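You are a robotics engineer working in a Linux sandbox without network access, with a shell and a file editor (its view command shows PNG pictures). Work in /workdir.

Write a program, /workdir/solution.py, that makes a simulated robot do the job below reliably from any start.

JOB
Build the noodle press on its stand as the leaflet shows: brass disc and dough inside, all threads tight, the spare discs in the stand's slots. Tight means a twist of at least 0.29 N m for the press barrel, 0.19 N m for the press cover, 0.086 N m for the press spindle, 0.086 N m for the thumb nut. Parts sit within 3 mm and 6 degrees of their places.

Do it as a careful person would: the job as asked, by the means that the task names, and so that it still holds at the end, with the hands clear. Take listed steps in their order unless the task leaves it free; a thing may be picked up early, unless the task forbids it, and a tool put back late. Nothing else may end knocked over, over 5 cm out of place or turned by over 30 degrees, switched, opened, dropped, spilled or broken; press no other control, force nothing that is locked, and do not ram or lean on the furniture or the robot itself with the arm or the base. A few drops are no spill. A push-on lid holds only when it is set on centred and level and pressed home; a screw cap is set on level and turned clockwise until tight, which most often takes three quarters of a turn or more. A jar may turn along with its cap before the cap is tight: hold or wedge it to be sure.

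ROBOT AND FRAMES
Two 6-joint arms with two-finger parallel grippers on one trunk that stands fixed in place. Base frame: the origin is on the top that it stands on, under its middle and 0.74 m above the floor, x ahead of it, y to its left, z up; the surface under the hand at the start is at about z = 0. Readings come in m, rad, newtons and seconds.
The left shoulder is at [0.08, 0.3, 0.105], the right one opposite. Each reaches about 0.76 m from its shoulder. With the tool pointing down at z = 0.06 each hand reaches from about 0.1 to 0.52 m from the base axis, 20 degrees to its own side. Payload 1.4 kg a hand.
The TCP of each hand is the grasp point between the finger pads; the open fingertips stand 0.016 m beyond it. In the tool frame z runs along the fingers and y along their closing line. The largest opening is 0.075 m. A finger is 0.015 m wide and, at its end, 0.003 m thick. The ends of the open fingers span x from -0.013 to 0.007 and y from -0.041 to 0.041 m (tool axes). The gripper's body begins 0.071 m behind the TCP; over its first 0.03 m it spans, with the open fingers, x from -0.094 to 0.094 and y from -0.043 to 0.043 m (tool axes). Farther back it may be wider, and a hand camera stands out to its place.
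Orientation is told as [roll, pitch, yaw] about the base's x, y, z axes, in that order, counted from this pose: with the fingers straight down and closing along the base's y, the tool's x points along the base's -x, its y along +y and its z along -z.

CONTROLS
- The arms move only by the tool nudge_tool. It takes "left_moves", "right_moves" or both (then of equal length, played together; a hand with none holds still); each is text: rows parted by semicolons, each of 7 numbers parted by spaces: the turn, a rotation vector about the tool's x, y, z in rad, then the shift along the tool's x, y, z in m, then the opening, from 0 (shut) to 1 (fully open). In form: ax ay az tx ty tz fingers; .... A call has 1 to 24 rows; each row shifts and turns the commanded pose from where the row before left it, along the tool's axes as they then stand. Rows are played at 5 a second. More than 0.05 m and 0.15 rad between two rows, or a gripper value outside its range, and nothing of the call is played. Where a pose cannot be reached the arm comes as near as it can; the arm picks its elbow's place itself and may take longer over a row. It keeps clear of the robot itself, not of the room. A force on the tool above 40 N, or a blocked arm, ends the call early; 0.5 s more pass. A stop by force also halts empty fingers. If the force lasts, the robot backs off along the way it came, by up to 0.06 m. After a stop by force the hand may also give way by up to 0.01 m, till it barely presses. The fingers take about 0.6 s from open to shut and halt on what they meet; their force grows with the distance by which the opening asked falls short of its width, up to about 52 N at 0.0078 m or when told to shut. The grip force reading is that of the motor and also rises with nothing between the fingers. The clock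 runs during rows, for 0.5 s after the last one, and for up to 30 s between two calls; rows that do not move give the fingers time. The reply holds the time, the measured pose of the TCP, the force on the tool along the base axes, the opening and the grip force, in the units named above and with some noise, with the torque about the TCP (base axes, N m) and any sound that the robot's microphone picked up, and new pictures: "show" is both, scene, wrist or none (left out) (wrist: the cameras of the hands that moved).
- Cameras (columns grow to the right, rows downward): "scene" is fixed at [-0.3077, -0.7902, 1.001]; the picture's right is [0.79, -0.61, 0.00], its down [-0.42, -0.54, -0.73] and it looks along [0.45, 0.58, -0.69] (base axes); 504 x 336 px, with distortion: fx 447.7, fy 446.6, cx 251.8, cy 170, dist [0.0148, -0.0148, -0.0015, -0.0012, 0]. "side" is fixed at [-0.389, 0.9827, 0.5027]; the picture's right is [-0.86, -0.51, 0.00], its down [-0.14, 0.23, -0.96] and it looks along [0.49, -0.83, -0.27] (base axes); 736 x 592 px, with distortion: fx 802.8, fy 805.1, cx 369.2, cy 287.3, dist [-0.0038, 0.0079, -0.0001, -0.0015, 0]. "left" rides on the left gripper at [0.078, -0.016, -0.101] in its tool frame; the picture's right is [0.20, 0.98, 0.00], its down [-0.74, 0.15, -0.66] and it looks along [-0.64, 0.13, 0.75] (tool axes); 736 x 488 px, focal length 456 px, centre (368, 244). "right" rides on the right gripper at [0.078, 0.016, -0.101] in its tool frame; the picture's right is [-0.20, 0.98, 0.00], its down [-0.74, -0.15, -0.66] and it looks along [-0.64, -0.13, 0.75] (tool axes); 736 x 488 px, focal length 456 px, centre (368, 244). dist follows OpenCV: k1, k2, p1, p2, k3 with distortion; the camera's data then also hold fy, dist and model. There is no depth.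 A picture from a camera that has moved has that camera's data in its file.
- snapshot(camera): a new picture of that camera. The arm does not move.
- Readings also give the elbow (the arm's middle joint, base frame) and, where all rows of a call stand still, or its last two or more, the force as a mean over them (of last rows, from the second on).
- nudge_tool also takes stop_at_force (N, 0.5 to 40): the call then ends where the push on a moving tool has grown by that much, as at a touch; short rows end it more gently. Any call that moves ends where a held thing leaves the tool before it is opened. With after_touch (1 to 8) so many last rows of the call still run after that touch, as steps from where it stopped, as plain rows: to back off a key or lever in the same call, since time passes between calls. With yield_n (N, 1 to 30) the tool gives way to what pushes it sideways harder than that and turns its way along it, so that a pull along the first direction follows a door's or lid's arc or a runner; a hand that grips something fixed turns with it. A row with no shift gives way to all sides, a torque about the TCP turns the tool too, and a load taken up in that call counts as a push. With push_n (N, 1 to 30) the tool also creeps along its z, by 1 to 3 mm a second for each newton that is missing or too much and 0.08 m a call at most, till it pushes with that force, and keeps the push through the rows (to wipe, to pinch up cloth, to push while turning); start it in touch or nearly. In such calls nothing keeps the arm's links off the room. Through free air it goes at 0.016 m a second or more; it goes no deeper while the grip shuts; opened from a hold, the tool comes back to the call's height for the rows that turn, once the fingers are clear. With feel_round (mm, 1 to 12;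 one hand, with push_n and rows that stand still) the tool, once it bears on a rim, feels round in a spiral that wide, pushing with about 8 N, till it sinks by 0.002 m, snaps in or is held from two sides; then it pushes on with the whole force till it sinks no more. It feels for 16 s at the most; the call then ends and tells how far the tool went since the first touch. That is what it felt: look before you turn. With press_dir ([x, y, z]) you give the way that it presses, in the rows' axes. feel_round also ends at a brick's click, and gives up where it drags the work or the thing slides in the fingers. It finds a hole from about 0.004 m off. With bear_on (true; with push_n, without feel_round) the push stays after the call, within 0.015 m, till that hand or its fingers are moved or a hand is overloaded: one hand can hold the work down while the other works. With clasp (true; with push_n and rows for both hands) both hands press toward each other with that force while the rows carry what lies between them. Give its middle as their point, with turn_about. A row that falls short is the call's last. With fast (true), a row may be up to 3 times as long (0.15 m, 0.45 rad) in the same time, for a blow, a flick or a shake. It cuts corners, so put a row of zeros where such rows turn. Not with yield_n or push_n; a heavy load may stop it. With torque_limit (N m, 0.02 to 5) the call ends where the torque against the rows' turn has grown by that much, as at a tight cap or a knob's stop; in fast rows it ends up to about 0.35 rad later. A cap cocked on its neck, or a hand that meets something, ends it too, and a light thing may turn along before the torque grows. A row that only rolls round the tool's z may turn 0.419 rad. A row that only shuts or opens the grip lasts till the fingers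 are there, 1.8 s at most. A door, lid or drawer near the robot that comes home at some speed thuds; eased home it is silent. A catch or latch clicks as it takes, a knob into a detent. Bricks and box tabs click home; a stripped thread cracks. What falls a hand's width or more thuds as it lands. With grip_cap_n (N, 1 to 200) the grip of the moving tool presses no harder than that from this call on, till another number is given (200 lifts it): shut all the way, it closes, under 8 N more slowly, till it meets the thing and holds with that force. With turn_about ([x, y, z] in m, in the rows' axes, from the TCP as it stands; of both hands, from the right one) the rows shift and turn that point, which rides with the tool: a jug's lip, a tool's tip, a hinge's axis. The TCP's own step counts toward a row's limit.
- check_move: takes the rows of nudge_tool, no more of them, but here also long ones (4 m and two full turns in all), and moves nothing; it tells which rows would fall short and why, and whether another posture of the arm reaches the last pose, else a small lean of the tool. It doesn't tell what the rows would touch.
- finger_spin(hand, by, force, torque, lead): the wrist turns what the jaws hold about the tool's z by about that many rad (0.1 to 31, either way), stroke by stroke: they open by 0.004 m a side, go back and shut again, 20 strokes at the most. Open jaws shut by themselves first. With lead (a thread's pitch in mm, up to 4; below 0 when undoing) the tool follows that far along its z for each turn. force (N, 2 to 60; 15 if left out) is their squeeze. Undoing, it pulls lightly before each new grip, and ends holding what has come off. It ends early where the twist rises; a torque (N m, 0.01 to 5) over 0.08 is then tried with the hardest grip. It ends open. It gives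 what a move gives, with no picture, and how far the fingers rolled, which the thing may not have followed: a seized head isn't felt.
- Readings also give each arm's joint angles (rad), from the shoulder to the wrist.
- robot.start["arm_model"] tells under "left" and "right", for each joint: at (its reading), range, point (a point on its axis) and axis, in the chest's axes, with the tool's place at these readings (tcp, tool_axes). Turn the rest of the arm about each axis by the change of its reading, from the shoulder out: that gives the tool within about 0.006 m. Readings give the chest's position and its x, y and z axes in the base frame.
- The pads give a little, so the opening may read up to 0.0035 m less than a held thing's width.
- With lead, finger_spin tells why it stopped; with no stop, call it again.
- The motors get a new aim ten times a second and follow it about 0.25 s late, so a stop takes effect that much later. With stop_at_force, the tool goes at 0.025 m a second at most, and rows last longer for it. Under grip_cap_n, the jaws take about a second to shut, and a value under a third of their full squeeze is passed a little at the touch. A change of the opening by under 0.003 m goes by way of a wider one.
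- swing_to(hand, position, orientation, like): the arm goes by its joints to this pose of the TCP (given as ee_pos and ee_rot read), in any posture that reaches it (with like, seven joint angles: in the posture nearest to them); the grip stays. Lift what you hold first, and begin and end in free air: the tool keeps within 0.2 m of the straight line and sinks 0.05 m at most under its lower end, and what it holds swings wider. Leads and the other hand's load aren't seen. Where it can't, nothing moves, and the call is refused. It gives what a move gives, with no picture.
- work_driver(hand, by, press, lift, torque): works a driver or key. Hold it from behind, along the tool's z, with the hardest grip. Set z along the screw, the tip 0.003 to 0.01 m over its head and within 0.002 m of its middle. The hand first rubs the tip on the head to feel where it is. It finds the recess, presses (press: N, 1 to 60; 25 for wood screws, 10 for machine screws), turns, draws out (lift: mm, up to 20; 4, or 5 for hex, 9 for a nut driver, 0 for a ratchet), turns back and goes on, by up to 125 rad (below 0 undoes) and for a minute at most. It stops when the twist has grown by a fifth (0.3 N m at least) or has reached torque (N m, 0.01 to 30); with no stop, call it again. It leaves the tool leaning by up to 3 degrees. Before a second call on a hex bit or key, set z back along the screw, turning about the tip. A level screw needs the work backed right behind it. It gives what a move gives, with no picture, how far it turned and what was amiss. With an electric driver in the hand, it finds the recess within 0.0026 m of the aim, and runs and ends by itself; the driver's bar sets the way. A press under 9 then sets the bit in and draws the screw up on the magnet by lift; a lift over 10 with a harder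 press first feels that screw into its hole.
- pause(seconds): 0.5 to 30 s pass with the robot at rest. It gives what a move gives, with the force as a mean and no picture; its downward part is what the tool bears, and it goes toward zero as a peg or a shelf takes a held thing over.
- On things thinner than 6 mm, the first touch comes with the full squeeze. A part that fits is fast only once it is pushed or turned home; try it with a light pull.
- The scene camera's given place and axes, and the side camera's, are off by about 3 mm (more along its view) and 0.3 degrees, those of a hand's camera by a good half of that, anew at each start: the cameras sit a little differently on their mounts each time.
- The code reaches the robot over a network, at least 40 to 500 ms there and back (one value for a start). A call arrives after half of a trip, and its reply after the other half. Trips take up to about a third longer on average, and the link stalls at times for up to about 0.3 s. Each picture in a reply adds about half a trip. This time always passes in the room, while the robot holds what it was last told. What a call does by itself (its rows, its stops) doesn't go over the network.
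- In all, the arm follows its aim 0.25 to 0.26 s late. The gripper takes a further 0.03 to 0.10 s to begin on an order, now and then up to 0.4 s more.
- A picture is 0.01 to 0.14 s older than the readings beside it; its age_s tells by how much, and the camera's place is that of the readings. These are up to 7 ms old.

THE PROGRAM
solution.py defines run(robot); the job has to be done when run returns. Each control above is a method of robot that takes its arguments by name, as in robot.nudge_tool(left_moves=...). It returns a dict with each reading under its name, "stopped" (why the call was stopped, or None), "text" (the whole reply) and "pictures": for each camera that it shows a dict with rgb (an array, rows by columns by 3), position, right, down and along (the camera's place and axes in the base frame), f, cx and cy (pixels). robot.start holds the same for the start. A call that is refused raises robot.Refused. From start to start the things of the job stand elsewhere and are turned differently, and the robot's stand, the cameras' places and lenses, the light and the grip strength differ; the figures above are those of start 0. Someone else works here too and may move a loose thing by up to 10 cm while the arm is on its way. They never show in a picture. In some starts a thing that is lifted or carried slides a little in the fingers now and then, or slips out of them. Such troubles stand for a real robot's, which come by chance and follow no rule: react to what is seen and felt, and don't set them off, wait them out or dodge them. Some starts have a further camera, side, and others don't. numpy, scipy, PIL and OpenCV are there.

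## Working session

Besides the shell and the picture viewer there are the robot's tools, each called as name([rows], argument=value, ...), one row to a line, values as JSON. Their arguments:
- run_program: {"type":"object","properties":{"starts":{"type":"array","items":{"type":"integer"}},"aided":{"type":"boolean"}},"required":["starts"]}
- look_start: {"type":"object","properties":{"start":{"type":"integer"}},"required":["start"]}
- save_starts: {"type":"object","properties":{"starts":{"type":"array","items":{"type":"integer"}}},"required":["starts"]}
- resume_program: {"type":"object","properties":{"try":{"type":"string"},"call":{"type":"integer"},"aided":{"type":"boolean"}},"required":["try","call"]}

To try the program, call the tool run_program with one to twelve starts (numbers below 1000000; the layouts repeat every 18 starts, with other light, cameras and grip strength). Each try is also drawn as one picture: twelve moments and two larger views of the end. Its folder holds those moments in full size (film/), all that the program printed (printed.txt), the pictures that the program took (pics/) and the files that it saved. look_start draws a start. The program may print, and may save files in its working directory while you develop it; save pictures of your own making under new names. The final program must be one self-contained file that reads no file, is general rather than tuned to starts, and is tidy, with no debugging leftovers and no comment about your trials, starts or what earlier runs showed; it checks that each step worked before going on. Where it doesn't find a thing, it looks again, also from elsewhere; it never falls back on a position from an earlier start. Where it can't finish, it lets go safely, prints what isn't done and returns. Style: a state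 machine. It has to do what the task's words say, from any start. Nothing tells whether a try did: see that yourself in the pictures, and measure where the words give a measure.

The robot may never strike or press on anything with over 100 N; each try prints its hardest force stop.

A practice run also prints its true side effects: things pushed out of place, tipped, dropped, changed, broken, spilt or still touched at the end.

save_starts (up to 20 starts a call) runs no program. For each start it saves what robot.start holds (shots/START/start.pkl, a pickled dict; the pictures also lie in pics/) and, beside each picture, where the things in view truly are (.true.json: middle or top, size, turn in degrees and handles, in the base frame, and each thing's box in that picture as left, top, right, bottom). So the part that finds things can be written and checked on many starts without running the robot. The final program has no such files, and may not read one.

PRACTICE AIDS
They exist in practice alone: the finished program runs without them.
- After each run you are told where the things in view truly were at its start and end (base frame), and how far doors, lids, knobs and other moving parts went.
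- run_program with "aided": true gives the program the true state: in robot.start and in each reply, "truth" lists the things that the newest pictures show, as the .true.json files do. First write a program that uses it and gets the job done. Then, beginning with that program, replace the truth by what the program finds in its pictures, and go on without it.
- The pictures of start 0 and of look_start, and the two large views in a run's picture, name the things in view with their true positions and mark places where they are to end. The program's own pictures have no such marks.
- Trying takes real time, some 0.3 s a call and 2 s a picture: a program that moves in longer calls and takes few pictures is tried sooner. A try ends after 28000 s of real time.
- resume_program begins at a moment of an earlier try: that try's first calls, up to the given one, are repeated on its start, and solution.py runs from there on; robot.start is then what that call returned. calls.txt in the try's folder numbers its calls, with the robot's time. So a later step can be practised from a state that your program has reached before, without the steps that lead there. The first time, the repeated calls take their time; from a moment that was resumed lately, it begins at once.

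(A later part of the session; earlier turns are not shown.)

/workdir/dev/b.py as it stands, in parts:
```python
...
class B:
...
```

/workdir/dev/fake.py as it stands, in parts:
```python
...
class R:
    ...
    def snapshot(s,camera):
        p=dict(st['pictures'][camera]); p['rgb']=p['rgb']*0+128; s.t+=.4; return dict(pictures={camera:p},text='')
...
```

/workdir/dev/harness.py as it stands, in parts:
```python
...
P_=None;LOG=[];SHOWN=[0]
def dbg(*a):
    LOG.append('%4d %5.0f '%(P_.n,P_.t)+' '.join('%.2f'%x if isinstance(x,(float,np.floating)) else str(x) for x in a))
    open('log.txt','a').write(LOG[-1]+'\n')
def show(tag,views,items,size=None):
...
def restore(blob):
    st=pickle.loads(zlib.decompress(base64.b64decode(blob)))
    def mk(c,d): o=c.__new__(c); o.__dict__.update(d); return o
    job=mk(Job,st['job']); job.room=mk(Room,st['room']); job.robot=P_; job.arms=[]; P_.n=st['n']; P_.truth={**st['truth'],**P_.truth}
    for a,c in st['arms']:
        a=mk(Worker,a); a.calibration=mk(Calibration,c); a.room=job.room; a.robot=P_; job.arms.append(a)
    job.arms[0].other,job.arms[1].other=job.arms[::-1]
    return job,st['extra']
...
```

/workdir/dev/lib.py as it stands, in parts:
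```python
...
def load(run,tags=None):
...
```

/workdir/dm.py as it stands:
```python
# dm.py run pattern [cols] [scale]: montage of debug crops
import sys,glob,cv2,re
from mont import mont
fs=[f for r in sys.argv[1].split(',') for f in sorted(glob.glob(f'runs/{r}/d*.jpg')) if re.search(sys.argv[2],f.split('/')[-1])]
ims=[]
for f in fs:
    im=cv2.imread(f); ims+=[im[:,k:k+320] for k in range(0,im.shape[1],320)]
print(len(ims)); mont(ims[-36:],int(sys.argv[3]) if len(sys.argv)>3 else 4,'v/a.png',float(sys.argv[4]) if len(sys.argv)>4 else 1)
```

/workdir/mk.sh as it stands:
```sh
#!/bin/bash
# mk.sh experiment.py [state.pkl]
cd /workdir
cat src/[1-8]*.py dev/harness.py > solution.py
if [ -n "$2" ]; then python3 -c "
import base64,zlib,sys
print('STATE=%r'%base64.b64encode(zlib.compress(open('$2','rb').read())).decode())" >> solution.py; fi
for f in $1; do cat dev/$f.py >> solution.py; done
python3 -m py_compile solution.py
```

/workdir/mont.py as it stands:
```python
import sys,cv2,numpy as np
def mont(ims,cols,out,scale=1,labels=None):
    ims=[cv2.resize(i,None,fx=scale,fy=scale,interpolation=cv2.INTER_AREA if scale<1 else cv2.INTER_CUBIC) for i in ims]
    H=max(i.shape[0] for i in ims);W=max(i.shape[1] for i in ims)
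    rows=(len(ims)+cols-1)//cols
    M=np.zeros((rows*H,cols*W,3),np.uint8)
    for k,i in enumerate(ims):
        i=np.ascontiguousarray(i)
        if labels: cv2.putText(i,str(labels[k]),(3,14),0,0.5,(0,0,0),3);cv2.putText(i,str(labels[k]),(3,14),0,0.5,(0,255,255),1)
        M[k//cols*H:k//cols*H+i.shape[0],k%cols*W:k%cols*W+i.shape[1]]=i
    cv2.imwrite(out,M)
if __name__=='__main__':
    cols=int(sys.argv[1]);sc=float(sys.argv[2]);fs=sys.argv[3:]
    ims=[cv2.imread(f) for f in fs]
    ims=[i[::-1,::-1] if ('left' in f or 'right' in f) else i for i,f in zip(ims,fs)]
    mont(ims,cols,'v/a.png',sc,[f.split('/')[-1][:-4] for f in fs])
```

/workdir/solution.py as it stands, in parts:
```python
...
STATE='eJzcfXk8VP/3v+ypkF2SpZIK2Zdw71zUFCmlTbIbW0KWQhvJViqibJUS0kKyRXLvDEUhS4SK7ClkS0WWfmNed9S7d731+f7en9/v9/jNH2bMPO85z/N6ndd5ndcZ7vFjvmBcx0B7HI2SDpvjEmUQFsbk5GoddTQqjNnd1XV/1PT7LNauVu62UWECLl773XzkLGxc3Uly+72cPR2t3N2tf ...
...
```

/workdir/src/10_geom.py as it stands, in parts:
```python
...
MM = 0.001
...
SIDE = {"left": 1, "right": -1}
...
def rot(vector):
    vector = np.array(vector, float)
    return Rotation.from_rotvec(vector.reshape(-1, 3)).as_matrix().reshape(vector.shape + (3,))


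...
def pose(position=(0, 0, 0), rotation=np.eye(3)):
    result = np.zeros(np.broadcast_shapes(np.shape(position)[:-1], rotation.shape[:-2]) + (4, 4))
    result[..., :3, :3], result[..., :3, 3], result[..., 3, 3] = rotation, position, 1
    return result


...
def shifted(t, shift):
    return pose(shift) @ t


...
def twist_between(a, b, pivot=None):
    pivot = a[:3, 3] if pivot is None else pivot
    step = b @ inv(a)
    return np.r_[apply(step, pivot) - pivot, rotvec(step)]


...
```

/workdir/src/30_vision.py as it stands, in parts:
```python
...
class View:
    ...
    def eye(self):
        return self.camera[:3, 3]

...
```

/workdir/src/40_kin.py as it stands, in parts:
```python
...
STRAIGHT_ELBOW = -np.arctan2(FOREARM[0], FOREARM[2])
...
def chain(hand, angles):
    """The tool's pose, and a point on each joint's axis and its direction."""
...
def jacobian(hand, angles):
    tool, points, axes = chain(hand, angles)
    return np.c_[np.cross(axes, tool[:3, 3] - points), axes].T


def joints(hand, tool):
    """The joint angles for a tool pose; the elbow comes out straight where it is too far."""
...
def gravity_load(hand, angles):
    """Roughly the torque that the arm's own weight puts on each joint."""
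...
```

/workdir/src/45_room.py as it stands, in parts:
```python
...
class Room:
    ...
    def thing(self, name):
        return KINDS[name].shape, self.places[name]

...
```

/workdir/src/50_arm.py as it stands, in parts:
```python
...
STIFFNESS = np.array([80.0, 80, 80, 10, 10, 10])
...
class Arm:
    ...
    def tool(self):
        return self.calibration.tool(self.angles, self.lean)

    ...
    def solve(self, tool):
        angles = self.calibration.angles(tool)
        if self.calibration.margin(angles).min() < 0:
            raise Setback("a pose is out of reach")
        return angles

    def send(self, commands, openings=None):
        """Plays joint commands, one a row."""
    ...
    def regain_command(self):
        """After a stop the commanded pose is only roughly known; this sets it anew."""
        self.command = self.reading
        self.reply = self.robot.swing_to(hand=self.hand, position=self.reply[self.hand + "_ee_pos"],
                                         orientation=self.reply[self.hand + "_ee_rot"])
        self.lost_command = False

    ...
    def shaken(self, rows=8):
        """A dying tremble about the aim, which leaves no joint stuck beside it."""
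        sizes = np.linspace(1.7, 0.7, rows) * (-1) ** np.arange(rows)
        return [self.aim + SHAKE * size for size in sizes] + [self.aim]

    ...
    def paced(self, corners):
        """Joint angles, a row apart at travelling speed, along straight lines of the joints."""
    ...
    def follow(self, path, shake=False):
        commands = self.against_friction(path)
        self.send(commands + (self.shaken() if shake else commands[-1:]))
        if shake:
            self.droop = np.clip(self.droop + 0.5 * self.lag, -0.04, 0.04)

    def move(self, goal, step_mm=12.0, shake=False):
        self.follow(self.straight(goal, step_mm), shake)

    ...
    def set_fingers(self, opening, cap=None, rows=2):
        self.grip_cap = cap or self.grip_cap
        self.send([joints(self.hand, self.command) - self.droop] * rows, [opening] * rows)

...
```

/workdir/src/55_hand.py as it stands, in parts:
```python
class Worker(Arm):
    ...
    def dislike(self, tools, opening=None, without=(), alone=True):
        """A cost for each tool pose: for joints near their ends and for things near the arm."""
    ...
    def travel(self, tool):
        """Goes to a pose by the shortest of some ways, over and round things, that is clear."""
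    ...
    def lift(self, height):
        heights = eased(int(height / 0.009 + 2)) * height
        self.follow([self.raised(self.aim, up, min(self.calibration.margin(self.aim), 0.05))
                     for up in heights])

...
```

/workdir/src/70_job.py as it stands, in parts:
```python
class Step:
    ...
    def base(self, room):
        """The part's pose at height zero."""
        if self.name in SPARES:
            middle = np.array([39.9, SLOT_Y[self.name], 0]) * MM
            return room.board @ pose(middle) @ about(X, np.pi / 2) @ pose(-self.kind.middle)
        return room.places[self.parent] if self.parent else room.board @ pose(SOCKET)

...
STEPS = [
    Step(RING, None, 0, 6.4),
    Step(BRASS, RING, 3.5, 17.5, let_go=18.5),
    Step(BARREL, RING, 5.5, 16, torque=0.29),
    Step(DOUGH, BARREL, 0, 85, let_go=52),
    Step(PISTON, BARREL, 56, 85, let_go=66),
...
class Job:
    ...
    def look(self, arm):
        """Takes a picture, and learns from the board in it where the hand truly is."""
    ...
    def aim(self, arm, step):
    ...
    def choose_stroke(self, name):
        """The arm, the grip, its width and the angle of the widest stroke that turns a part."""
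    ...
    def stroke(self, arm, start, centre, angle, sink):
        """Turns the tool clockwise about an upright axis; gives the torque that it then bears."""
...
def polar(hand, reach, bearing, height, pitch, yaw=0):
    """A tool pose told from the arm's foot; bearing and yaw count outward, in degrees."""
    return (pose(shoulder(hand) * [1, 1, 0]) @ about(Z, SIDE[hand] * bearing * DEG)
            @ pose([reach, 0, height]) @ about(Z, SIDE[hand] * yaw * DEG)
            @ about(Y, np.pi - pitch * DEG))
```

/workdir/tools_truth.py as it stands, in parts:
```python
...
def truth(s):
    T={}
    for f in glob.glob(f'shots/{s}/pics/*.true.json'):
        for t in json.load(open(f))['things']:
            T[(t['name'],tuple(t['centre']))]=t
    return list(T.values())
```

```bash
cd /workdir; d=$(ls -d runs/* | tail -1); cut -c1-200 $d/log.txt | sed 's/rates.*read/read/; s/\[0.38.*\[(/[(/'
```

```text
 140   232 first 80.21
 141   236    lag [  2.44  12.7   -0.81   8.12  -9.37 -20.77] read [0.0, 0.0, 0.03] w 45.20 11.20
 142   236 torque -0.24 yaw 146.00 [ 48. 133.] 0 [('stand', -90.0), (' ring', 87.0), (' ring', 87.0)]
 145   240 stroke 2.67 left pitch 30.00 130.00
 149   259    lag [  6.18  28.26  -2.55 -43.98  28.26 -34.02] read [-0.1, -0.11, 0.08] w 5.30 10.40
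 150   259 torque -0.10 yaw 7.00 [ 46. 134.] 2 [('stand', -90.0), (' ring', 88.0), (' ring', 88.0)]
 150   259   squeeze 8 turned 139.00
 156   278    lag [  9.25   6.23 -22.59 -37.17  17.48 -22.33] read [-0.03, 0.02, 0.03] w 9.10 32.60
 157   278 torque 0.04 yaw -98.00 [ 46. 132.] 1 [('stand', -90.0), (' ring', 90.0), (' ring', 90.0)]
 157   278   squeeze 8 turned 135.00
 163   299    lag [ 11.12  13.53 -36.06 -24.9    7.07 -25.5 ] read [0.02, 0.02, 0.03] w 9.50 16.90
 164   299 torque 0.96 yaw 160.00 [ 46. 132.] 2 [('stand', -90.0), (' ring', 90.0), (' ring', 90.0)]
 164   299   squeeze 8 turned 134.00
 170   320    lag [  8.67   9.7  -17.87 -45.18  17.23 -21.06] read [0.02, -0.01, 0.04] w 8.00 24.60
 171   320 torque -0.14 yaw 40.00 [ 45. 131.] 1 [('stand', -90.0), (' ring', 90.0), (' ring', 90.0)]
 171   320   squeeze 8 turned 135.00
 177   340    lag [  8.91   5.27 -17.75 -43.31  12.1  -16.42] read [0.0, -0.04, 0.1] w 9.50 7.80
 178   340 torque -0.31 yaw -53.00 [ 44. 131.] 2 [('stand', -90.0), (' ring', 89.0), (' ring', 89.0)]
 178   340   squeeze 8 turned 125.00
 184   359    lag [  7.42  17.26 -27.3  -43.77   8.82 -20.86] read [0.07, 0.01, 0.05] w 8.40 31.50
 185   359 torque 0.51 yaw -167.00 [ 44. 131.] 2 [('stand', -90.0), (' ring', 90.0), (' ring', 90.0)]
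 185   359   squeeze 8 turned 135.00
 191   378    lag [  7.88  22.56 -19.79 -50.84   7.37 -25.83] read [0.02, -0.1, 0.09] w 6.50 27.00
 192   378 torque 0.35 yaw 67.00 [ 43. 130.] 2 [('stand', -89.0), (' ring', 90.0), (' ring', 90.0)]
 192   378   squeeze 8 turned 131.00
 198   399    lag [ -0.15  14.16 -20.78 -25.94  10.64 -60.7 ] read [-0.08, 0.05, 0.54] w 7.60 22.10
 199   399 torque 0.73 yaw 11.00 [ 43. 129.] 1 [('stand', -109.0), (' ring', 67.0), (' ring', 67.0)]
 199   399   squeeze 8 turned 88.00
 205   420    lag [ -0.19  15.93 -16.78 -44.16  -2.57 -31.96] read [0.0, -0.1, 0.28] w 12.90 10.70
 206   420 torque 0.15 yaw -2.00 [ 43. 128.] 0 [('stand', -119.0), (' ring', 57.0), (' ring', 57.0)]
 206   420   squeeze 8 turned 18.00
 212   438   !! stopped in row 8 (left hand): the held thing left the tool; the commanded pose is now the measured one
 212   438 Traceback (most recent call last):
  File "solution.py", line 1271, in run
    try: main(P_)
         ~~~~^^^^
  File "solution.py", line 1331, in main
    screw(job,STEPS[i],arm,base,held,[8,12,18,26,36,52])
    ~~~~~^^^^^^^^^^^^^^^^^^^^^^^^^^^^^^^^^^^^^^^^^^^^^^^
  File "solution.py", line 1322, in screw
    rep(job.stroke(arm,pl@grip,c,ang,1*MM)); turned=wrap((y0-P_.truth[name]['yaw'])*DEG)
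        ~~~~~~~~~~^^^^^^^^^^^^^^^^^^^^^^^^
  File "solution.py", line 1198, in stroke
    arm.follow(path)
    ~~~~~~~~~~^^^^^^
  File "solution.py", line 845, in follow
    self.send(commands + (self.shaken() if shake else commands[-1:]))
    ~~~~~~~~~^^^^^^^^^^^^^^^^^^^^^^^^^^^^^^^^^^^^^^^^^^^^^^^^^^^^^^^^
  File "solution.py", line 805, in send
    raise Setback("the %s arm stopped: %s" % (self.hand, self.reply["stopped"]))
<run_path>.Setback: the left arm stopped: stopped in row 8 (left hand): the held thing left the tool; the commanded pose is now the measured one

 212   438 real 304.32 cpu 1.39
```

```bash
cd /workdir && sed -n '1,4p;140,165p' runs/013_start1/calls.txt | tr '\n' ';'; ls runs/013_start1/film; python3 - <<'E'
import cv2
im=cv2.imread('/workdir/runs/013_start1/film.png'); print(im.shape)
E
```

```text
1 1.4 s nudge_tool;2 3.4 s nudge_tool;3 4.2 s swing_to;4 4.3 s snapshot;140 232.3 s snapshot;141 235.6 s nudge_tool;142 235.7 s snapshot;143 236.9 s nudge_tool;144 238.7 s nudge_tool;145 240.5 s nudge_tool;146 245.9 s nudge_tool;147 249.5 s nudge_tool;148 254.6 s nudge_tool;149 259.0 s nudge_tool;150 259.2 s snapshot;151 260.6 s nudge_tool;152 262.0 s nudge_tool;153 266.4 s nudge_tool;154 269.2 s nudge_tool;155 273.6 s nudge_tool;156 278.0 s nudge_tool;157 278.1 s snapshot;158 279.6 s nudge_tool;159 280.9 s nudge_tool;160 285.6 s nudge_tool;161 288.4 s nudge_tool;162 294.4 s nudge_tool;163 298.8 s nudge_tool;164 298.9 s snapshot;165 300.8 s nudge_tool;00_232s.png
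01_250s.png
02_259s.png
03_278s.png
04_299s.png
05_315s.png
06_340s.png
07_340s.png
08_359s.png
09_399s.png
10_399s.png
11_438s.png
(1000, 1280, 3)
```

View /workdir/runs/013_start1/film.png

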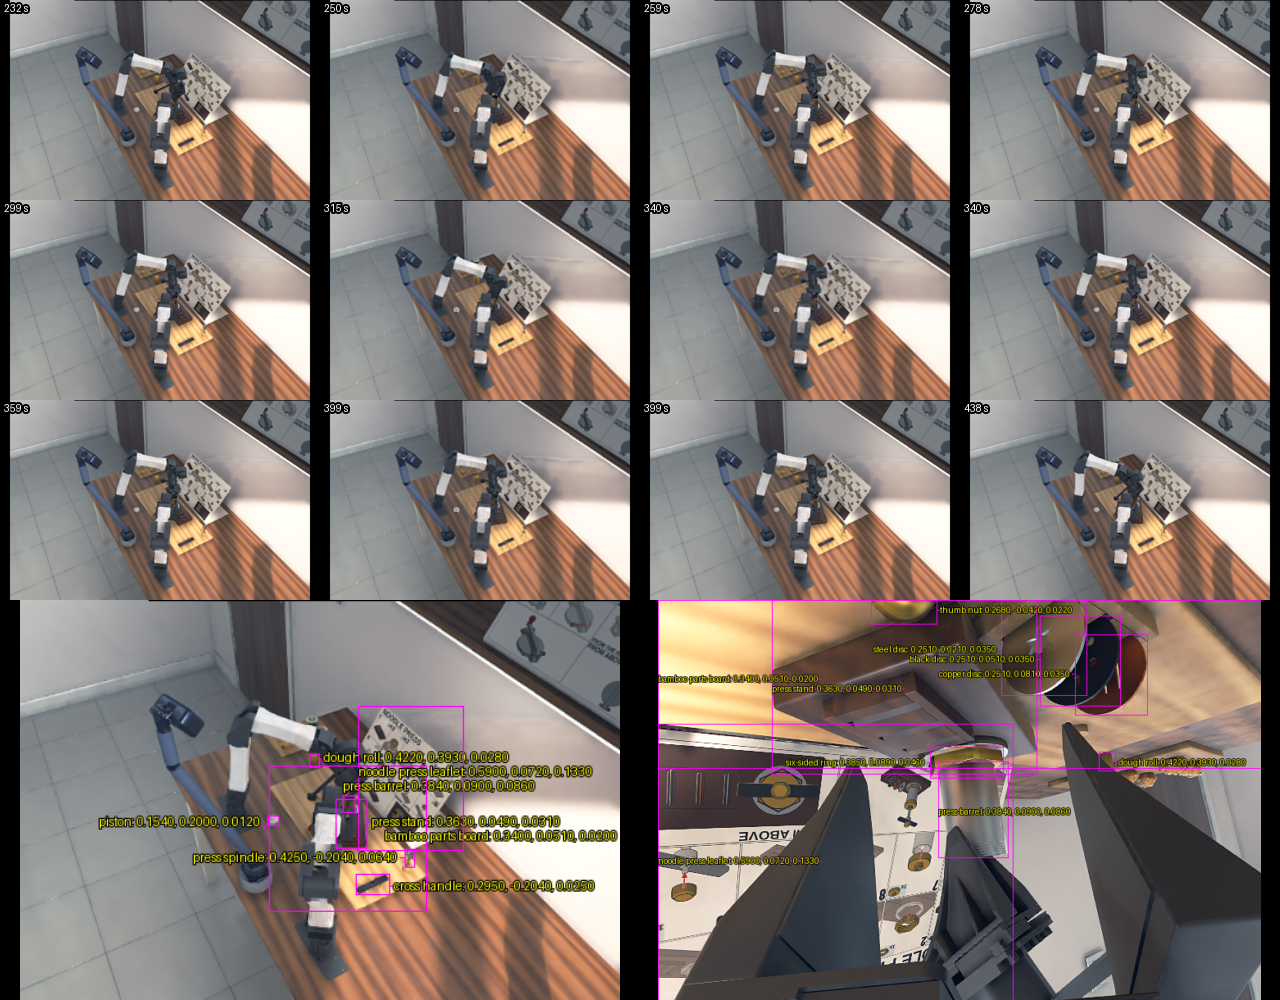

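```bash
cd /workdir && cat > dev/x5.py <<'E'
def main(robot):
    board=pose(np.array(robot.truth['brass disc']['centre'])*[1,1,0]-[0.01,0.165,0])
    job=Job(robot,board); rng=np.random.default_rng(int(board[1,3]*1000)%97); D=[]
    for arm in job.arms:
        arm.move(shifted(arm.tool,[0,0,0.015])); arm.move(polar(arm.hand,0.25,0,0.19,15)); arm.regain_command()
    for arm in job.arms:
        def rec(tag,step): D.append(dict(hand=arm.hand,tag=tag,cmd=joints(arm.hand,arm.command),aim=arm.aim.copy(),q=arm.angles,step=step,w=np.r_[arm.reply[arm.hand+'_wrist_force'],arm.reply[arm.hand+'_torque']],t=P_.t))
        for i in range(16):
            while True:
                t=polar(arm.hand,rng.uniform(.2,.44),rng.uniform(-55,0),rng.uniform(.16,.24),rng.uniform(0,35),rng.uniform(-50,50))
                if np.isfinite(arm.dislike(t[None],alone=False))[0]: break
            path=arm.paced([arm.aim,arm.solve(t)]); arm.follow(path); rec('travel',path[-1]-path[-2])
            arm.send(arm.shaken()); rec('shake',np.zeros(6))
            for k in range(2):
                d=rng.normal(0,[1.5,1.5,1.5])*MM if k==0 else -0.015*Z; a0=arm.aim
                arm.move(shifted(arm.calibration.tool(arm.aim),d),4); rec('small' if k==0 else 'down',arm.aim-a0)
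        arm.follow(arm.paced([arm.aim,arm.solve(polar(arm.hand,0.25,0,0.19,15))]))
    pickle.dump(D,open('D.pkl','wb'))
E
./mk.sh x5
```

```text
(no output)
```

run_program(starts=[1,29,49], aided=true)

```text
start 1: the program ran to its end; ended at 262 s after 136 calls; force stops 0; side effects: none; picture: runs/014_start1/film.png
truly, at the start (base frame, m): six-sided ring middle [0.268, 0.303, 0.02], turned -175.0 degrees; brass disc middle [0.35, 0.215, 0.021], turned -90.0 degrees; steel disc middle [0.251, 0.02, 0.035], turned -180.0 degrees; copper disc middle [0.251, 0.08, 0.035], turned 180.0 degrees; black disc middle [0.251, 0.05, 0.035], turned 180.0 degrees; dough roll middle [0.422, 0.393, 0.028], turned -56.0 degrees; piston middle [0.154, 0.2, 0.012], turned -20.0 degrees; cross handle middle [0.295, -0.205, 0.025], turned 0.0 degrees; press barrel middle [0.287, 0.378, 0.043], turned -86.0 degrees; press cover middle [0.153, -0.073, 0.013], turned 166.0 degrees; press spindle middle [0.425, -0.205, 0.064], turned -90.0 degrees; thumb nut middle [0.273, -0.043, 0.022], turned 153.0 degrees; egg pakoda middle [0.368, 0.521, 0.025], turned 160.0 degrees; egg pakoda middle [0.444, 0.521, 0.025], turned -60.0 degrees; bamboo parts board middle [0.34, 0.05, 0.02], turned -90.0 degrees; red chutney pot middle [0.528, 0.521, 0.026], turned -90.0 degrees
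truly, at the end (base frame, m): six-sided ring middle [0.268, 0.303, 0.02], turned -175.0 degrees; brass disc middle [0.35, 0.215, 0.021], turned -90.0 degrees; steel disc middle [0.251, 0.02, 0.035], turned -180.0 degrees; copper disc middle [0.251, 0.08, 0.035], turned 180.0 degrees; black disc middle [0.251, 0.05, 0.035], turned 180.0 degrees; dough roll middle [0.422, 0.393, 0.028], turned -56.0 degrees; piston middle [0.154, 0.2, 0.012], turned -20.0 degrees; cross handle middle [0.295, -0.205, 0.025], turned 0.0 degrees; press barrel middle [0.287, 0.378, 0.043], turned -86.0 degrees; press cover middle [0.153, -0.073, 0.013], turned 166.0 degrees; press spindle middle [0.425, -0.205, 0.064], turned -90.0 degrees; thumb nut middle [0.273, -0.043, 0.022], turned 153.0 degrees; egg pakoda middle [0.368, 0.521, 0.025], turned 160.0 degrees; egg pakoda middle [0.444, 0.521, 0.025], turned -60.0 degrees; bamboo parts board middle [0.34, 0.05, 0.02], turned -90.0 degrees; press stand middle [0.38, 0.03, 0.031], turned -90.0 degrees
 136   262 real 160.78 cpu 1.86

start 29: the program ran to its end; ended at 284 s after 136 calls; force stops 0; side effects: none; picture: runs/014_start29/film.png
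truly, at the start (base frame, m): six-sided ring middle [0.162, -0.003, 0.008], turned -85.0 degrees; brass disc middle [0.35, 0.115, 0.021], turned -90.0 degrees; steel disc middle [0.251, -0.08, 0.035], turned -180.0 degrees; copper disc middle [0.251, -0.02, 0.035], turned -180.0 degrees; black disc middle [0.251, -0.05, 0.035], turned -180.0 degrees; dough roll middle [0.186, 0.143, 0.028], turned -178.0 degrees; piston middle [0.22, 0.225, 0.024], turned -143.0 degrees; cross handle middle [0.295, -0.305, 0.025], turned 0.0 degrees; press barrel middle [0.331, 0.189, 0.055], turned 23.0 degrees; press cover middle [0.161, -0.082, 0.013], turned 160.0 degrees; press spindle middle [0.425, -0.305, 0.064], turned -90.0 degrees; thumb nut middle [0.238, -0.166, 0.022], turned 49.0 degrees; egg pakoda middle [0.368, 0.421, 0.025], turned 160.0 degrees; egg pakoda middle [0.444, 0.421, 0.025], turned -60.0 degrees; red chutney pot middle [0.528, 0.421, 0.026], turned -90.0 degrees; platter middle [0.45, 0.46, 0.006], turned -90.0 degrees
truly, at the end (base frame, m): six-sided ring middle [0.162, -0.003, 0.008], turned -85.0 degrees; brass disc middle [0.35, 0.115, 0.021], turned -90.0 degrees; steel disc middle [0.251, -0.08, 0.035], turned -180.0 degrees; copper disc middle [0.251, -0.02, 0.035], turned -180.0 degrees; black disc middle [0.251, -0.05, 0.035], turned -180.0 degrees; dough roll middle [0.186, 0.143, 0.028], turned -178.0 degrees; piston middle [0.22, 0.225, 0.024], turned -143.0 degrees; cross handle middle [0.295, -0.305, 0.025], turned 0.0 degrees; press barrel middle [0.331, 0.189, 0.055], turned 23.0 degrees; press cover middle [0.161, -0.082, 0.013], turned 160.0 degrees; press spindle middle [0.425, -0.305, 0.064], turned -90.0 degrees; thumb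 nut middle [0.238, -0.166, 0.022], turned 49.0 degrees; egg pakoda middle [0.368, 0.421, 0.025], turned 160.0 degrees; egg pakoda middle [0.444, 0.421, 0.025], turned -60.0 degrees; egg pakoda middle [0.368, 0.499, 0.025], turned 90.0 degrees; platter middle [0.45, 0.46, 0.006], turned -90.0 degrees
 136   284 real 172.34 cpu 1.98

start 49: the program ran to its end; ended at 274 s after 136 calls; force stops 0; side effects: none; picture: runs/014_start49/film.png
truly, at the start (base frame, m): six-sided ring middle [0.335, 0.144, 0.02], turned -41.0 degrees; brass disc middle [0.35, 0.065, 0.021], turned -90.0 degrees; steel disc middle [0.251, -0.13, 0.035], turned 180.0 degrees; copper disc middle [0.251, -0.07, 0.035], turned 180.0 degrees; black disc middle [0.251, -0.1, 0.035], turned 180.0 degrees; dough roll middle [0.231, -0.03, 0.04], turned 37.0 degrees; piston middle [0.227, 0.151, 0.024], turned -64.0 degrees; cross handle middle [0.295, -0.355, 0.025], turned 0.0 degrees; press barrel middle [0.155, 0.08, 0.043], turned -75.0 degrees; press cover middle [0.413, -0.298, 0.025], turned 10.0 degrees; press spindle middle [0.425, -0.355, 0.064], turned -90.0 degrees; thumb nut middle [0.433, -0.416, 0.01], turned -61.0 degrees; egg pakoda middle [0.368, 0.371, 0.025], turned 160.0 degrees; egg pakoda middle [0.444, 0.371, 0.025], turned -60.0 degrees; platter middle [0.45, 0.41, 0.006], turned -90.0 degrees; red chutney pot middle [0.528, 0.371, 0.026], turned -90.0 degrees
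truly, at the end (base frame, m): six-sided ring middle [0.335, 0.144, 0.02], turned -41.0 degrees; brass disc middle [0.35, 0.065, 0.021], turned -90.0 degrees; steel disc middle [0.251, -0.13, 0.035], turned 180.0 degrees; copper disc middle [0.251, -0.07, 0.035], turned 180.0 degrees; black disc middle [0.251, -0.1, 0.035], turned 180.0 degrees; dough roll middle [0.231, -0.03, 0.04], turned 37.0 degrees; piston middle [0.227, 0.151, 0.024], turned -64.0 degrees; cross handle middle [0.295, -0.355, 0.025], turned 0.0 degrees; press barrel middle [0.155, 0.08, 0.043], turned -75.0 degrees; press cover middle [0.413, -0.298, 0.025], turned 10.0 degrees; press spindle middle [0.425, -0.355, 0.064], turned -90.0 degrees; thumb nut middle [0.433, -0.416, 0.01], turned -61.0 degrees; egg pakoda middle [0.368, 0.371, 0.025], turned 160.0 degrees; egg pakoda middle [0.444, 0.371, 0.025], turned -60.0 degrees; egg pakoda middle [0.368, 0.449, 0.025], turned 90.0 degrees; press stand middle [0.38, -0.12, 0.031], turned -90.0 degrees
 136   274 real 168.61 cpu 1.90
```

```bash
cd /workdir/dev && cat > f1.py <<'E'
from lib import *
np.set_printoptions(precision=1)
for r in sorted(glob.glob('/workdir/runs/014*')):
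    D=pickle.load(open(r+'/D.pkl','rb'))
    for h in SIDE:
        print(r[-8:],h)
        tr=[d for d in D if d['hand']==h and d['tag'] in('travel','down')]
        L=np.array([d['cmd']-d['q'] for d in tr])*1e3; S=np.array([d['step'] for d in tr]); G=np.array([gravity_load(h,d['q']) for d in tr]); big=np.array([d['tag']=='down' for d in tr])
        out=[]
        for j in range(6):
            m=abs(S[:,j])>np.where(big,0.02,0.002); A=np.c_[np.ones(m.sum()),np.sign(S[m,j]),G[m,j]-G[:,j].mean()]; x=np.linalg.solve(A.T@A+1e-3*np.eye(3),A.T@L[m,j]); out.append([*x,np.std(A@x-L[m,j])])
        print('   bias',np.array(out)[:,0],'fric',np.array(out)[:,1],'g',np.array(out)[:,2],'res',np.array(out)[:,3])
        tr=[d for d in D if d['hand']==h and d['tag']=='shake']; L=np.array([d['cmd']-d['q'] for d in tr])*1e3
        print('   shake mean',L.mean(0),'sd',L.std(0))
E
python3 f1.py
```

```text
4_start1 left
   bias [-2.5 -3.3  5.4 -3.9  1.6  1.9] fric [ 5.6 10.8  9.4  7.7  7.9  6.8] g [  0.   -2.2  -2.4   4.  -12.    0. ] res [2.6 4.2 6.9 4.6 3.3 2.8]
   shake mean [-3.1 -4.   2.7 -1.3  2.   2.7] sd [1.6 2.4 3.3 2.  2.  1.9]
4_start1 right
   bias [ 0.1 -1.8  0.6 -0.5 -0.4  0.7] fric [4.4 8.5 7.8 7.7 7.2 8.4] g [  0.   -0.2  -1.6  -5.1 -14.2   0. ] res [3.4 4.8 5.5 3.2 2.7 3.9]
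   shake mean [ 0.2 -3.3 -0.7  1.1  0.2  0.5] sd [2.3 1.9 2.4 1.1 1.8 1.9]
_start29 left
   bias [ 2.4 -1.1  1.6 -0.4  0.1 -1.4] fric [ 4.6 12.2  9.7  8.8  5.9  5.6] g [ 0.  -1.   4.3 -2.8 -4.8  0. ] res [1.6 3.7 5.  3.4 2.4 2.7]
   shake mean [ 2.  -4.3  2.3  0.1 -1.4 -1.1] sd [1.5 3.2 3.4 2.6 1.4 1.4]
_start29 right
   bias [-0.2  0.7 -3.   1.6  0.5  0.9] fric [ 4.2  9.7 11.4  8.9  7.3  6.1] g [ 0.   0.2  2.8  2.8 -4.7  0. ] res [2.2 2.2 3.2 2.8 1.9 1.9]
   shake mean [-0.6 -1.9 -2.7  2.1  0.8  1. ] sd [1.4 2.2 1.8 1.6 1.7 2.2]
_start49 left
   bias [ 0.2  2.1 -4.2  0.9 -0.2 -0.4] fric [ 5.  15.2 11.1  9.3  7.2  7. ] g [ 0.  -1.3  3.3 -8.5 -8.3  0. ] res [1.6 4.3 6.4 4.8 2.7 3.4]
   shake mean [ 0.6  0.4 -5.4  3.3 -0.2 -0.7] sd [1.6 2.7 4.6 3.1 1.3 1.8]
_start49 right
   bias [-0.2 -2.4  3.4 -3.  -0.3  0.5] fric [ 4.9 12.3 10.9  8.5  6.3  4.9] g [ 0.  -1.  -1.1 -0.3 -3.5  0. ] res [3.4 4.4 5.4 3.6 2.4 2.5]
   shake mean [ 1.2 -5.2  5.  -3.9 -1.4 -0.6] sd [1.5 3.3 5.  3.2 1.9 2.1]
```

```bash
cd /workdir/dev && cat > f2.py <<'E'
from lib import *
np.set_printoptions(precision=1)
for r in sorted(glob.glob('/workdir/runs/014*')):
    D=pickle.load(open(r+'/D.pkl','rb'))
    for h in SIDE:
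        E={}
        for tag in('travel','shake','small','down'):
            tr=[d for d in D if d['hand']==h and d['tag']==tag]
            E[tag]=np.array([rot(-d['q'][0]*Z)@twist_between(chain(h,d['aim'])[0],chain(h,d['q'])[0])[:3] for d in tr])*1e3
        print(r[-8:],h,'travel',E['travel'].mean(0),E['travel'].std(0),'shake',E['shake'].mean(0),E['shake'].std(0),'small',E['small'].std(0),'down',E['down'].mean(0),E['down'].std(0))
        tr=[d for d in D if d['hand']==h]
        A=np.array([d['cmd']-d['q'] for d in tr]); B=np.array([-jacobian(h,d['q']).T@d['w'] for d in tr])
        print('     K',np.array([np.polyfit(A[:,j],B[:,j],1)[0] for j in range(6)]),'mismatch mrad',((B/STIFFNESS-A)*1e3).mean(0),((B/STIFFNESS-A)*1e3).std(0))
D=pickle.load(open('/workdir/runs/014_start1/D.pkl','rb'))
for d in D[:24]: print(d['tag'].ljust(6),(d['step']*1e3).round(),(d['cmd']-d['q'])*1e3,-jacobian('left',d['q']).T@d['w']/STIFFNESS*1e3,'%.2f'%(d['q'][2]-STRAIGHT_ELBOW))
E
python3 f2.py
```

```text
4_start1 left travel [ 0.3  0.6 -0.1] [1.3 1.  1.3] shake [ 0.6  0.8 -0.5] [0.8 0.4 1. ] small [0.9 0.8 1.3] down [0.1 0.5 0.7] [0.6 0.4 0.7]
     K [ 19.8 -31.5  68.7 -35.5  -0.9   5.9] mismatch mrad [ 2.1  4.3 -4.  11.5 -2.4 -0.9] [ 4.3 13.3  7.1 69.4 13.5  6. ]
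4_start1 right travel [ 1.  -0.1 -0.6] [1.6 1.1 0.8] shake [ 0.4 -0.1 -1.2] [0.5 0.5 0.4] small [0.9 0.9 0.9] down [-0.5 -0.1 -0.3] [0.5 0.5 0.6]
     K [ 21.8 -27.4  72.1 -31.9  -3.4   4.4] mismatch mrad [-0.6  4.2  1.3 15.1  0.4 -0.6] [ 3.8 11.9  6.9 63.3 13.2  6.7]
_start29 left travel [-0.1 -1.  -0.5] [0.7 1.  0.8] shake [ 0.8 -0.4 -0.8] [0.3 0.4 0.7] small [1.3 0.5 1.1] down [ 0.2 -0.4 -0.2] [0.7 0.3 0.8]
     K [ 21.2 -32.2  76.5 -40.4  -1.9   5.5] mismatch mrad [-1.8  8.  -1.9 21.   0.9  1. ] [ 3.6 13.7  6.9 71.1 11.5  6.4]
_start29 right travel [-0.4  0.2 -0.7] [1.1 0.9 1. ] shake [ 0.2  0.1 -1.3] [0.5 0.4 0.6] small [0.8 0.7 0.6] down [-0.2  0.1 -0.3] [0.3 0.5 0.6]
     K [ 22.1 -25.1  77.3 -31.6  -6.    8.4] mismatch mrad [ 0.3  1.8  1.5  0.4 -0.2 -0.5] [ 3.6 12.7  6.6 65.1 13.   5.9]
_start49 left travel [-0.3 -0.1 -0.5] [1.2 1.  1.1] shake [-0.1 -0.1 -1.3] [0.7 0.4 0.8] small [0.9 0.7 1.2] down [-0.8 -0.2 -1.1] [0.6 0.4 0.8]
     K [ 28.6 -26.8  64.8 -45.   -8.    6.1] mismatch mrad [-0.9  0.9  2.9  0.9 -1.8  1.5] [ 3.2 14.7  7.5 73.7 13.   6. ]
_start49 right travel [ 0.   0.3 -0. ] [1.5 1.1 0.7] shake [ 0.3 -0.1 -0.3] [0.6 0.3 0.6] small [0.9 0.6 1.3] down [-0.1 -0.1  0.3] [0.8 0.3 0.7]
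     K [ 21.4 -32.5  65.8 -26.8  -7.2   5.8] mismatch mrad [-0.9  6.  -6.1 13.4 -1.2  0.2] [ 3.8 14.   8.1 71.2 13.4  6.1]
travel [-28.   2.  -1.  -8.   7.  18.] [ -7.8  11.  -13.   -8.8   8.4  10.1] [ -4.2  -4.3 -10.6 -53.9 -17.9  12.2] 1.41
shake  [0. 0. 0. 0. 0. 0.] [-2.4  0.4  0.6 -0.4  2.   2.8] [-2.  -1.1 -1.4 -1.5 -8.2  3.9] 1.41
small  [ -3.  -0.  10. -10.   1.   3.] [-11.1  -2.6   7.6  -5.7  10.   11.7] [ -2.2  -1.1   2.7  20.9 -10.    3.8] 1.42
down   [  0. -12.  72. -60.  -0.  -0.] [ -2.6 -10.3  11.   -8.    2.9   5.2] [ 1.9  4.9 13.5 64.8  5.5 -4. ] 1.49
travel [-14.   7. -14.   8.  -7. -17.] [ -9.1  13.9 -18.7  11.9  -3.6  -4.6] [  -1.7   -8.8  -20.2 -104.    -8.    -0.8] 1.06
shake  [0. 0. 0. 0. 0. 0.] [-4.1 -4.8  1.5  2.   3.3  1.4] [-0.4 -2.6  0.5 20.5 -1.9  2.4] 1.06
small  [ 7.  2. -6.  4. -3. -7.] [  3.3   9.8 -15.8  11.2  -4.6  -5.8] [  0.6  -5.9 -12.2 -62.5   0.7  -8.5] 1.05
down   [ -0. -24.  91. -67.   0.   0.] [-1.1 -7.   6.6 -5.5  1.4 -0.1] [ -2.7   1.4  12.6  87.  -10.1   4.9] 1.15
travel [-12. -27.  47. -34.  16.  36.] [-11.7  -7.3  10.4  -6.7  16.1   9.9] [-0.2  9.8 17.5 61.1  0.6  7.4] 1.64
shake  [0. 0. 0. 0. 0. 0.] [-7.3 -0.1 -0.2 -0.5  7.2  5.2] [ 4.3 -1.1 -1.   2.6 16.1 -4.4] 1.63
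small  [ 13.   4.  -8.   3.  -6. -12.] [  3.6  10.5 -17.3   8.4  -4.9  -8.6] [  3.3  -5.9 -13.5 -60.   15.2  -6.2] 1.63
down   [  0.  -7.  65. -58.   0.   0.] [ -2.8  -9.1  15.7 -15.3   2.5  -1.9] [ 3.1  4.  11.4 55.9 12.6 -1.4] 1.69
travel [ 15.   8. -11.  12.   2.  17.] [ 1.7  2.2 -1.9  1.7  5.9  9. ] [ -0.8  -6.4 -18.  -94.1  -4.3  20.9] 1.21
shake  [0. 0. 0. 0. 0. 0.] [-4.1 -5.   3.4 -1.9  1.9  2.5] [-1.6 -5.6 -6.  -8.  -7.8 -0.9] 1.21
small  [ 7.  7. -5. -3. -1. -7.] [  7.    3.8  -4.  -13.3  -5.   -7.9] [  1.3  -3.6 -12.8 -79.    3.4   7.9] 1.20
down   [  0. -12.  75. -62.  -0.  -0.] [ -0.7 -14.7  17.6 -13.7   1.6  -2.1] [ 1.7  3.8  9.2 42.4  8.  -7.7] 1.28
travel [ -5.   4.  -4.  -7.  -8. -25.] [ -6.4  10.5 -15.9  -5.2  -9.1  -9.6] [  -2.7   -7.5  -18.4 -113.9  -14.7   -7.4] 1.12
shake  [0. 0. 0. 0. 0. 0.] [-2.6 -1.6 -3.7 -1.5  0.2  2.3] [ -0.8  -1.6  -6.2 -41.4  -5.8  -0.5] 1.12
small  [ 3.  5.  3. -7. -1. -3.] [  5.1  12.7  12.1 -11.8  -8.2  -3.7] [ 2.9  5.9  2.9 -9.3 10.4 -5.8] 1.12
down   [ -0.  -8.  71. -62.   0.   0.] [-1.  -9.3  3.9 -4.5 -1.4  1.8] [ -3.4   8.4  19.7 108.1  -6.3   6.1] 1.20
travel [-22.   6. -26.  20.  17.  30.] [ -7.2   5.4 -10.    8.7   8.1  10. ] [  -0.    -9.8  -19.1 -127.7    1.3    9.1] 0.72
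shake  [0. 0. 0. 0. 0. 0.] [-3.4 -7.  -1.   1.3  4.9  2.3] [-0.7  2.2  5.8 43.1 -4.5  1.3] 0.73
small  [-2.  1. -5.  3.  1.  2.] [ -6.4   6.  -14.    7.9   7.4   8.9] [ -7.5 -10.9 -16.  -91.1 -22.1  10.8] 0.72
down   [  0. -34. 113. -79.  -0.  -0.] [ -2.3 -20.   22.4 -15.8   2.5   3.5] [ -4.5   9.   16.9 103.  -14.2   1.2] 0.82
```

```bash
cd /workdir && cat > dev/x4.py <<'E'
def pics(job,tag,name):
    vs=[a.look() for a in job.arms]; show(tag,vs,[job.room.thing(name)],0.07)
    for a in job.arms: dbg(tag,a.hand,'err',twist_between(a.calibration.tool(a.aim),a.tool)/U,'w',a.width/MM,'q',a.angles)
def main(robot):
    job,(i,hand,base,held)=restore(STATE); arm=job.arms[hand=='right']; step=STEPS[i]
    name=step.name; c=base[:3,3]
    def rep(tq):
        P_.snapshot(camera='scene'); t=P_.truth[name]; dbg('torque',arm.reply[arm.hand+'_torque'],'F',arm.reply[arm.hand+'_wrist_force'],arm.width/MM,arm.reply[arm.hand+'_grasp_force'],'yaw',t['yaw'],np.array(t['foot_top_z'])*1e3,t['tilt'],[(n[-5:],P_.truth[n]['yaw']) for n in ('press stand',step.parent)])
    start=shifted(arm.tool,-2*MM*Z); ang=1.4
    arm.grip_cap=8; rep(job.stroke(arm,start,c,ang,1*MM))
    arm.move(arm.tool); arm.set_fingers(arm.width+10*MM,rows=3); arm.load=None
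    job.room.places[name]=pose([c[0],c[1],P_.truth[name]['foot_top_z'][0]]); job.room.mounted.append(name)
    pics(job,'open',name)
    arm.lift(0.035); pics(job,'lift',name)
    a2,grip,width,ang=job.choose_stroke(name)
    arm=a2; arm.opening=width+10*MM; arm.travel(shifted(job.room.places[name]@grip,0.035*Z)); pics(job,'over',name)
    arm.move(job.room.places[name]@grip,8); pics(job,'down',name)
E
./mk.sh "x3 x4" runs/011_start1/state_140.pkl
```

```text
(no output)
```

resume_program(try="011_start1", call=140, aided=true)

```text
start 1: the program ran to its end; ended at 250 s after 15 calls; force stops 0; side effects: wj sev barrel is still touched; picture: runs/015_start1/film.png
truly, at the start (base frame, m): six-sided ring middle [0.268, 0.303, 0.02], turned -175.0 degrees; brass disc middle [0.35, 0.215, 0.021], turned -90.0 degrees; steel disc middle [0.251, 0.02, 0.035], turned -180.0 degrees; copper disc middle [0.251, 0.08, 0.035], turned 180.0 degrees; black disc middle [0.251, 0.05, 0.035], turned 180.0 degrees; dough roll middle [0.422, 0.393, 0.028], turned -56.0 degrees; piston middle [0.154, 0.2, 0.012], turned -20.0 degrees; cross handle middle [0.295, -0.205, 0.025], turned 0.0 degrees; press barrel middle [0.287, 0.378, 0.043], turned -86.0 degrees; press cover middle [0.153, -0.073, 0.013], turned 166.0 degrees; press spindle middle [0.425, -0.205, 0.064], turned -90.0 degrees; thumb nut middle [0.273, -0.043, 0.022], turned 153.0 degrees; egg pakoda middle [0.368, 0.521, 0.025], turned 160.0 degrees; egg pakoda middle [0.444, 0.521, 0.025], turned -60.0 degrees; bamboo parts board middle [0.34, 0.05, 0.02], turned -90.0 degrees; red chutney pot middle [0.528, 0.521, 0.026], turned -90.0 degrees
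truly, at the end (base frame, m): six-sided ring middle [0.38, 0.075, 0.046], turned 87.0 degrees; steel disc middle [0.251, 0.02, 0.035], turned 180.0 degrees; copper disc middle [0.251, 0.08, 0.035], turned 180.0 degrees; black disc middle [0.251, 0.05, 0.035], turned -180.0 degrees; dough roll middle [0.422, 0.393, 0.028], turned -56.0 degrees; piston middle [0.154, 0.2, 0.012], turned -20.0 degrees; cross handle middle [0.295, -0.205, 0.025], turned 0.0 degrees; press barrel middle [0.38, 0.075, 0.09], turned 142.0 degrees; press cover middle [0.153, -0.073, 0.013], turned 166.0 degrees; press spindle middle [0.425, -0.205, 0.064], turned -90.0 degrees; thumb nut middle [0.273, -0.043, 0.022], turned 153.0 degrees; press stand middle [0.38, 0.03, 0.031], turned -90.0 degrees; bamboo parts board middle [0.34, 0.05, 0.02], turned -90.0 degrees; noodle press leaflet middle [0.59, 0.072, 0.133], turned -89.0 degrees
 155   249 down right err [-2.07 -0.28  3.49  0.66 -0.37  0.  ] w 74.90 q [ 0.89 -0.24  0.65 -1.08  0.03 -0.1 ]
 155   249 real 36.13 cpu 1.28
```

```bash
cd /workdir && d=$(ls -d runs/* | tail -1); grep -v right $d/log.txt | cut -c1-200; python3 dm.py $(basename $d) . 4 0.9
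```

```text
 141   236    lag [  2.44  12.7   -0.81   8.12  -9.37 -20.77] rates [-0.01  0.26 -0.38  0.53 -0.02 -1.06] read [0.0, 0.0, 0.03] w 45.20 11.20
 142   236 torque [0.0, 0.0, 0.03] F [-5.1, 1.4, -2.8] 45.20 11.20 yaw 146.00 [ 48. 133.] 0 [('stand', -90.0), (' ring', 87.0)]
 146   239 open left err [-0.32 -0.39 -0.    0.02  0.22  0.1 ] w 55.50 q [-0.53  0.49 -0.36 -0.14 -0.38 -1.39]
 149   241 lift left err [ 2.92 -2.43  4.12 -0.6  -0.75  0.17] w 55.50 q [-0.53  0.45 -0.45 -0.09 -0.38 -1.39]
 149   241 stroke 2.67 left pitch 30.00 130.00
 152   247 over left err [-0.86 -5.42 12.24 -1.95 -1.26 -0.28] w 57.40 q [-0.71  0.38 -0.36 -0.18  0.48  1.17]
 155   249 down left err [ 2.05 -6.34 28.45 -3.91 -3.01 -0.19] w 57.40 q [-0.71  0.33 -0.21 -0.33  0.48  1.16]
 155   249 real 36.13 cpu 1.28
8
```

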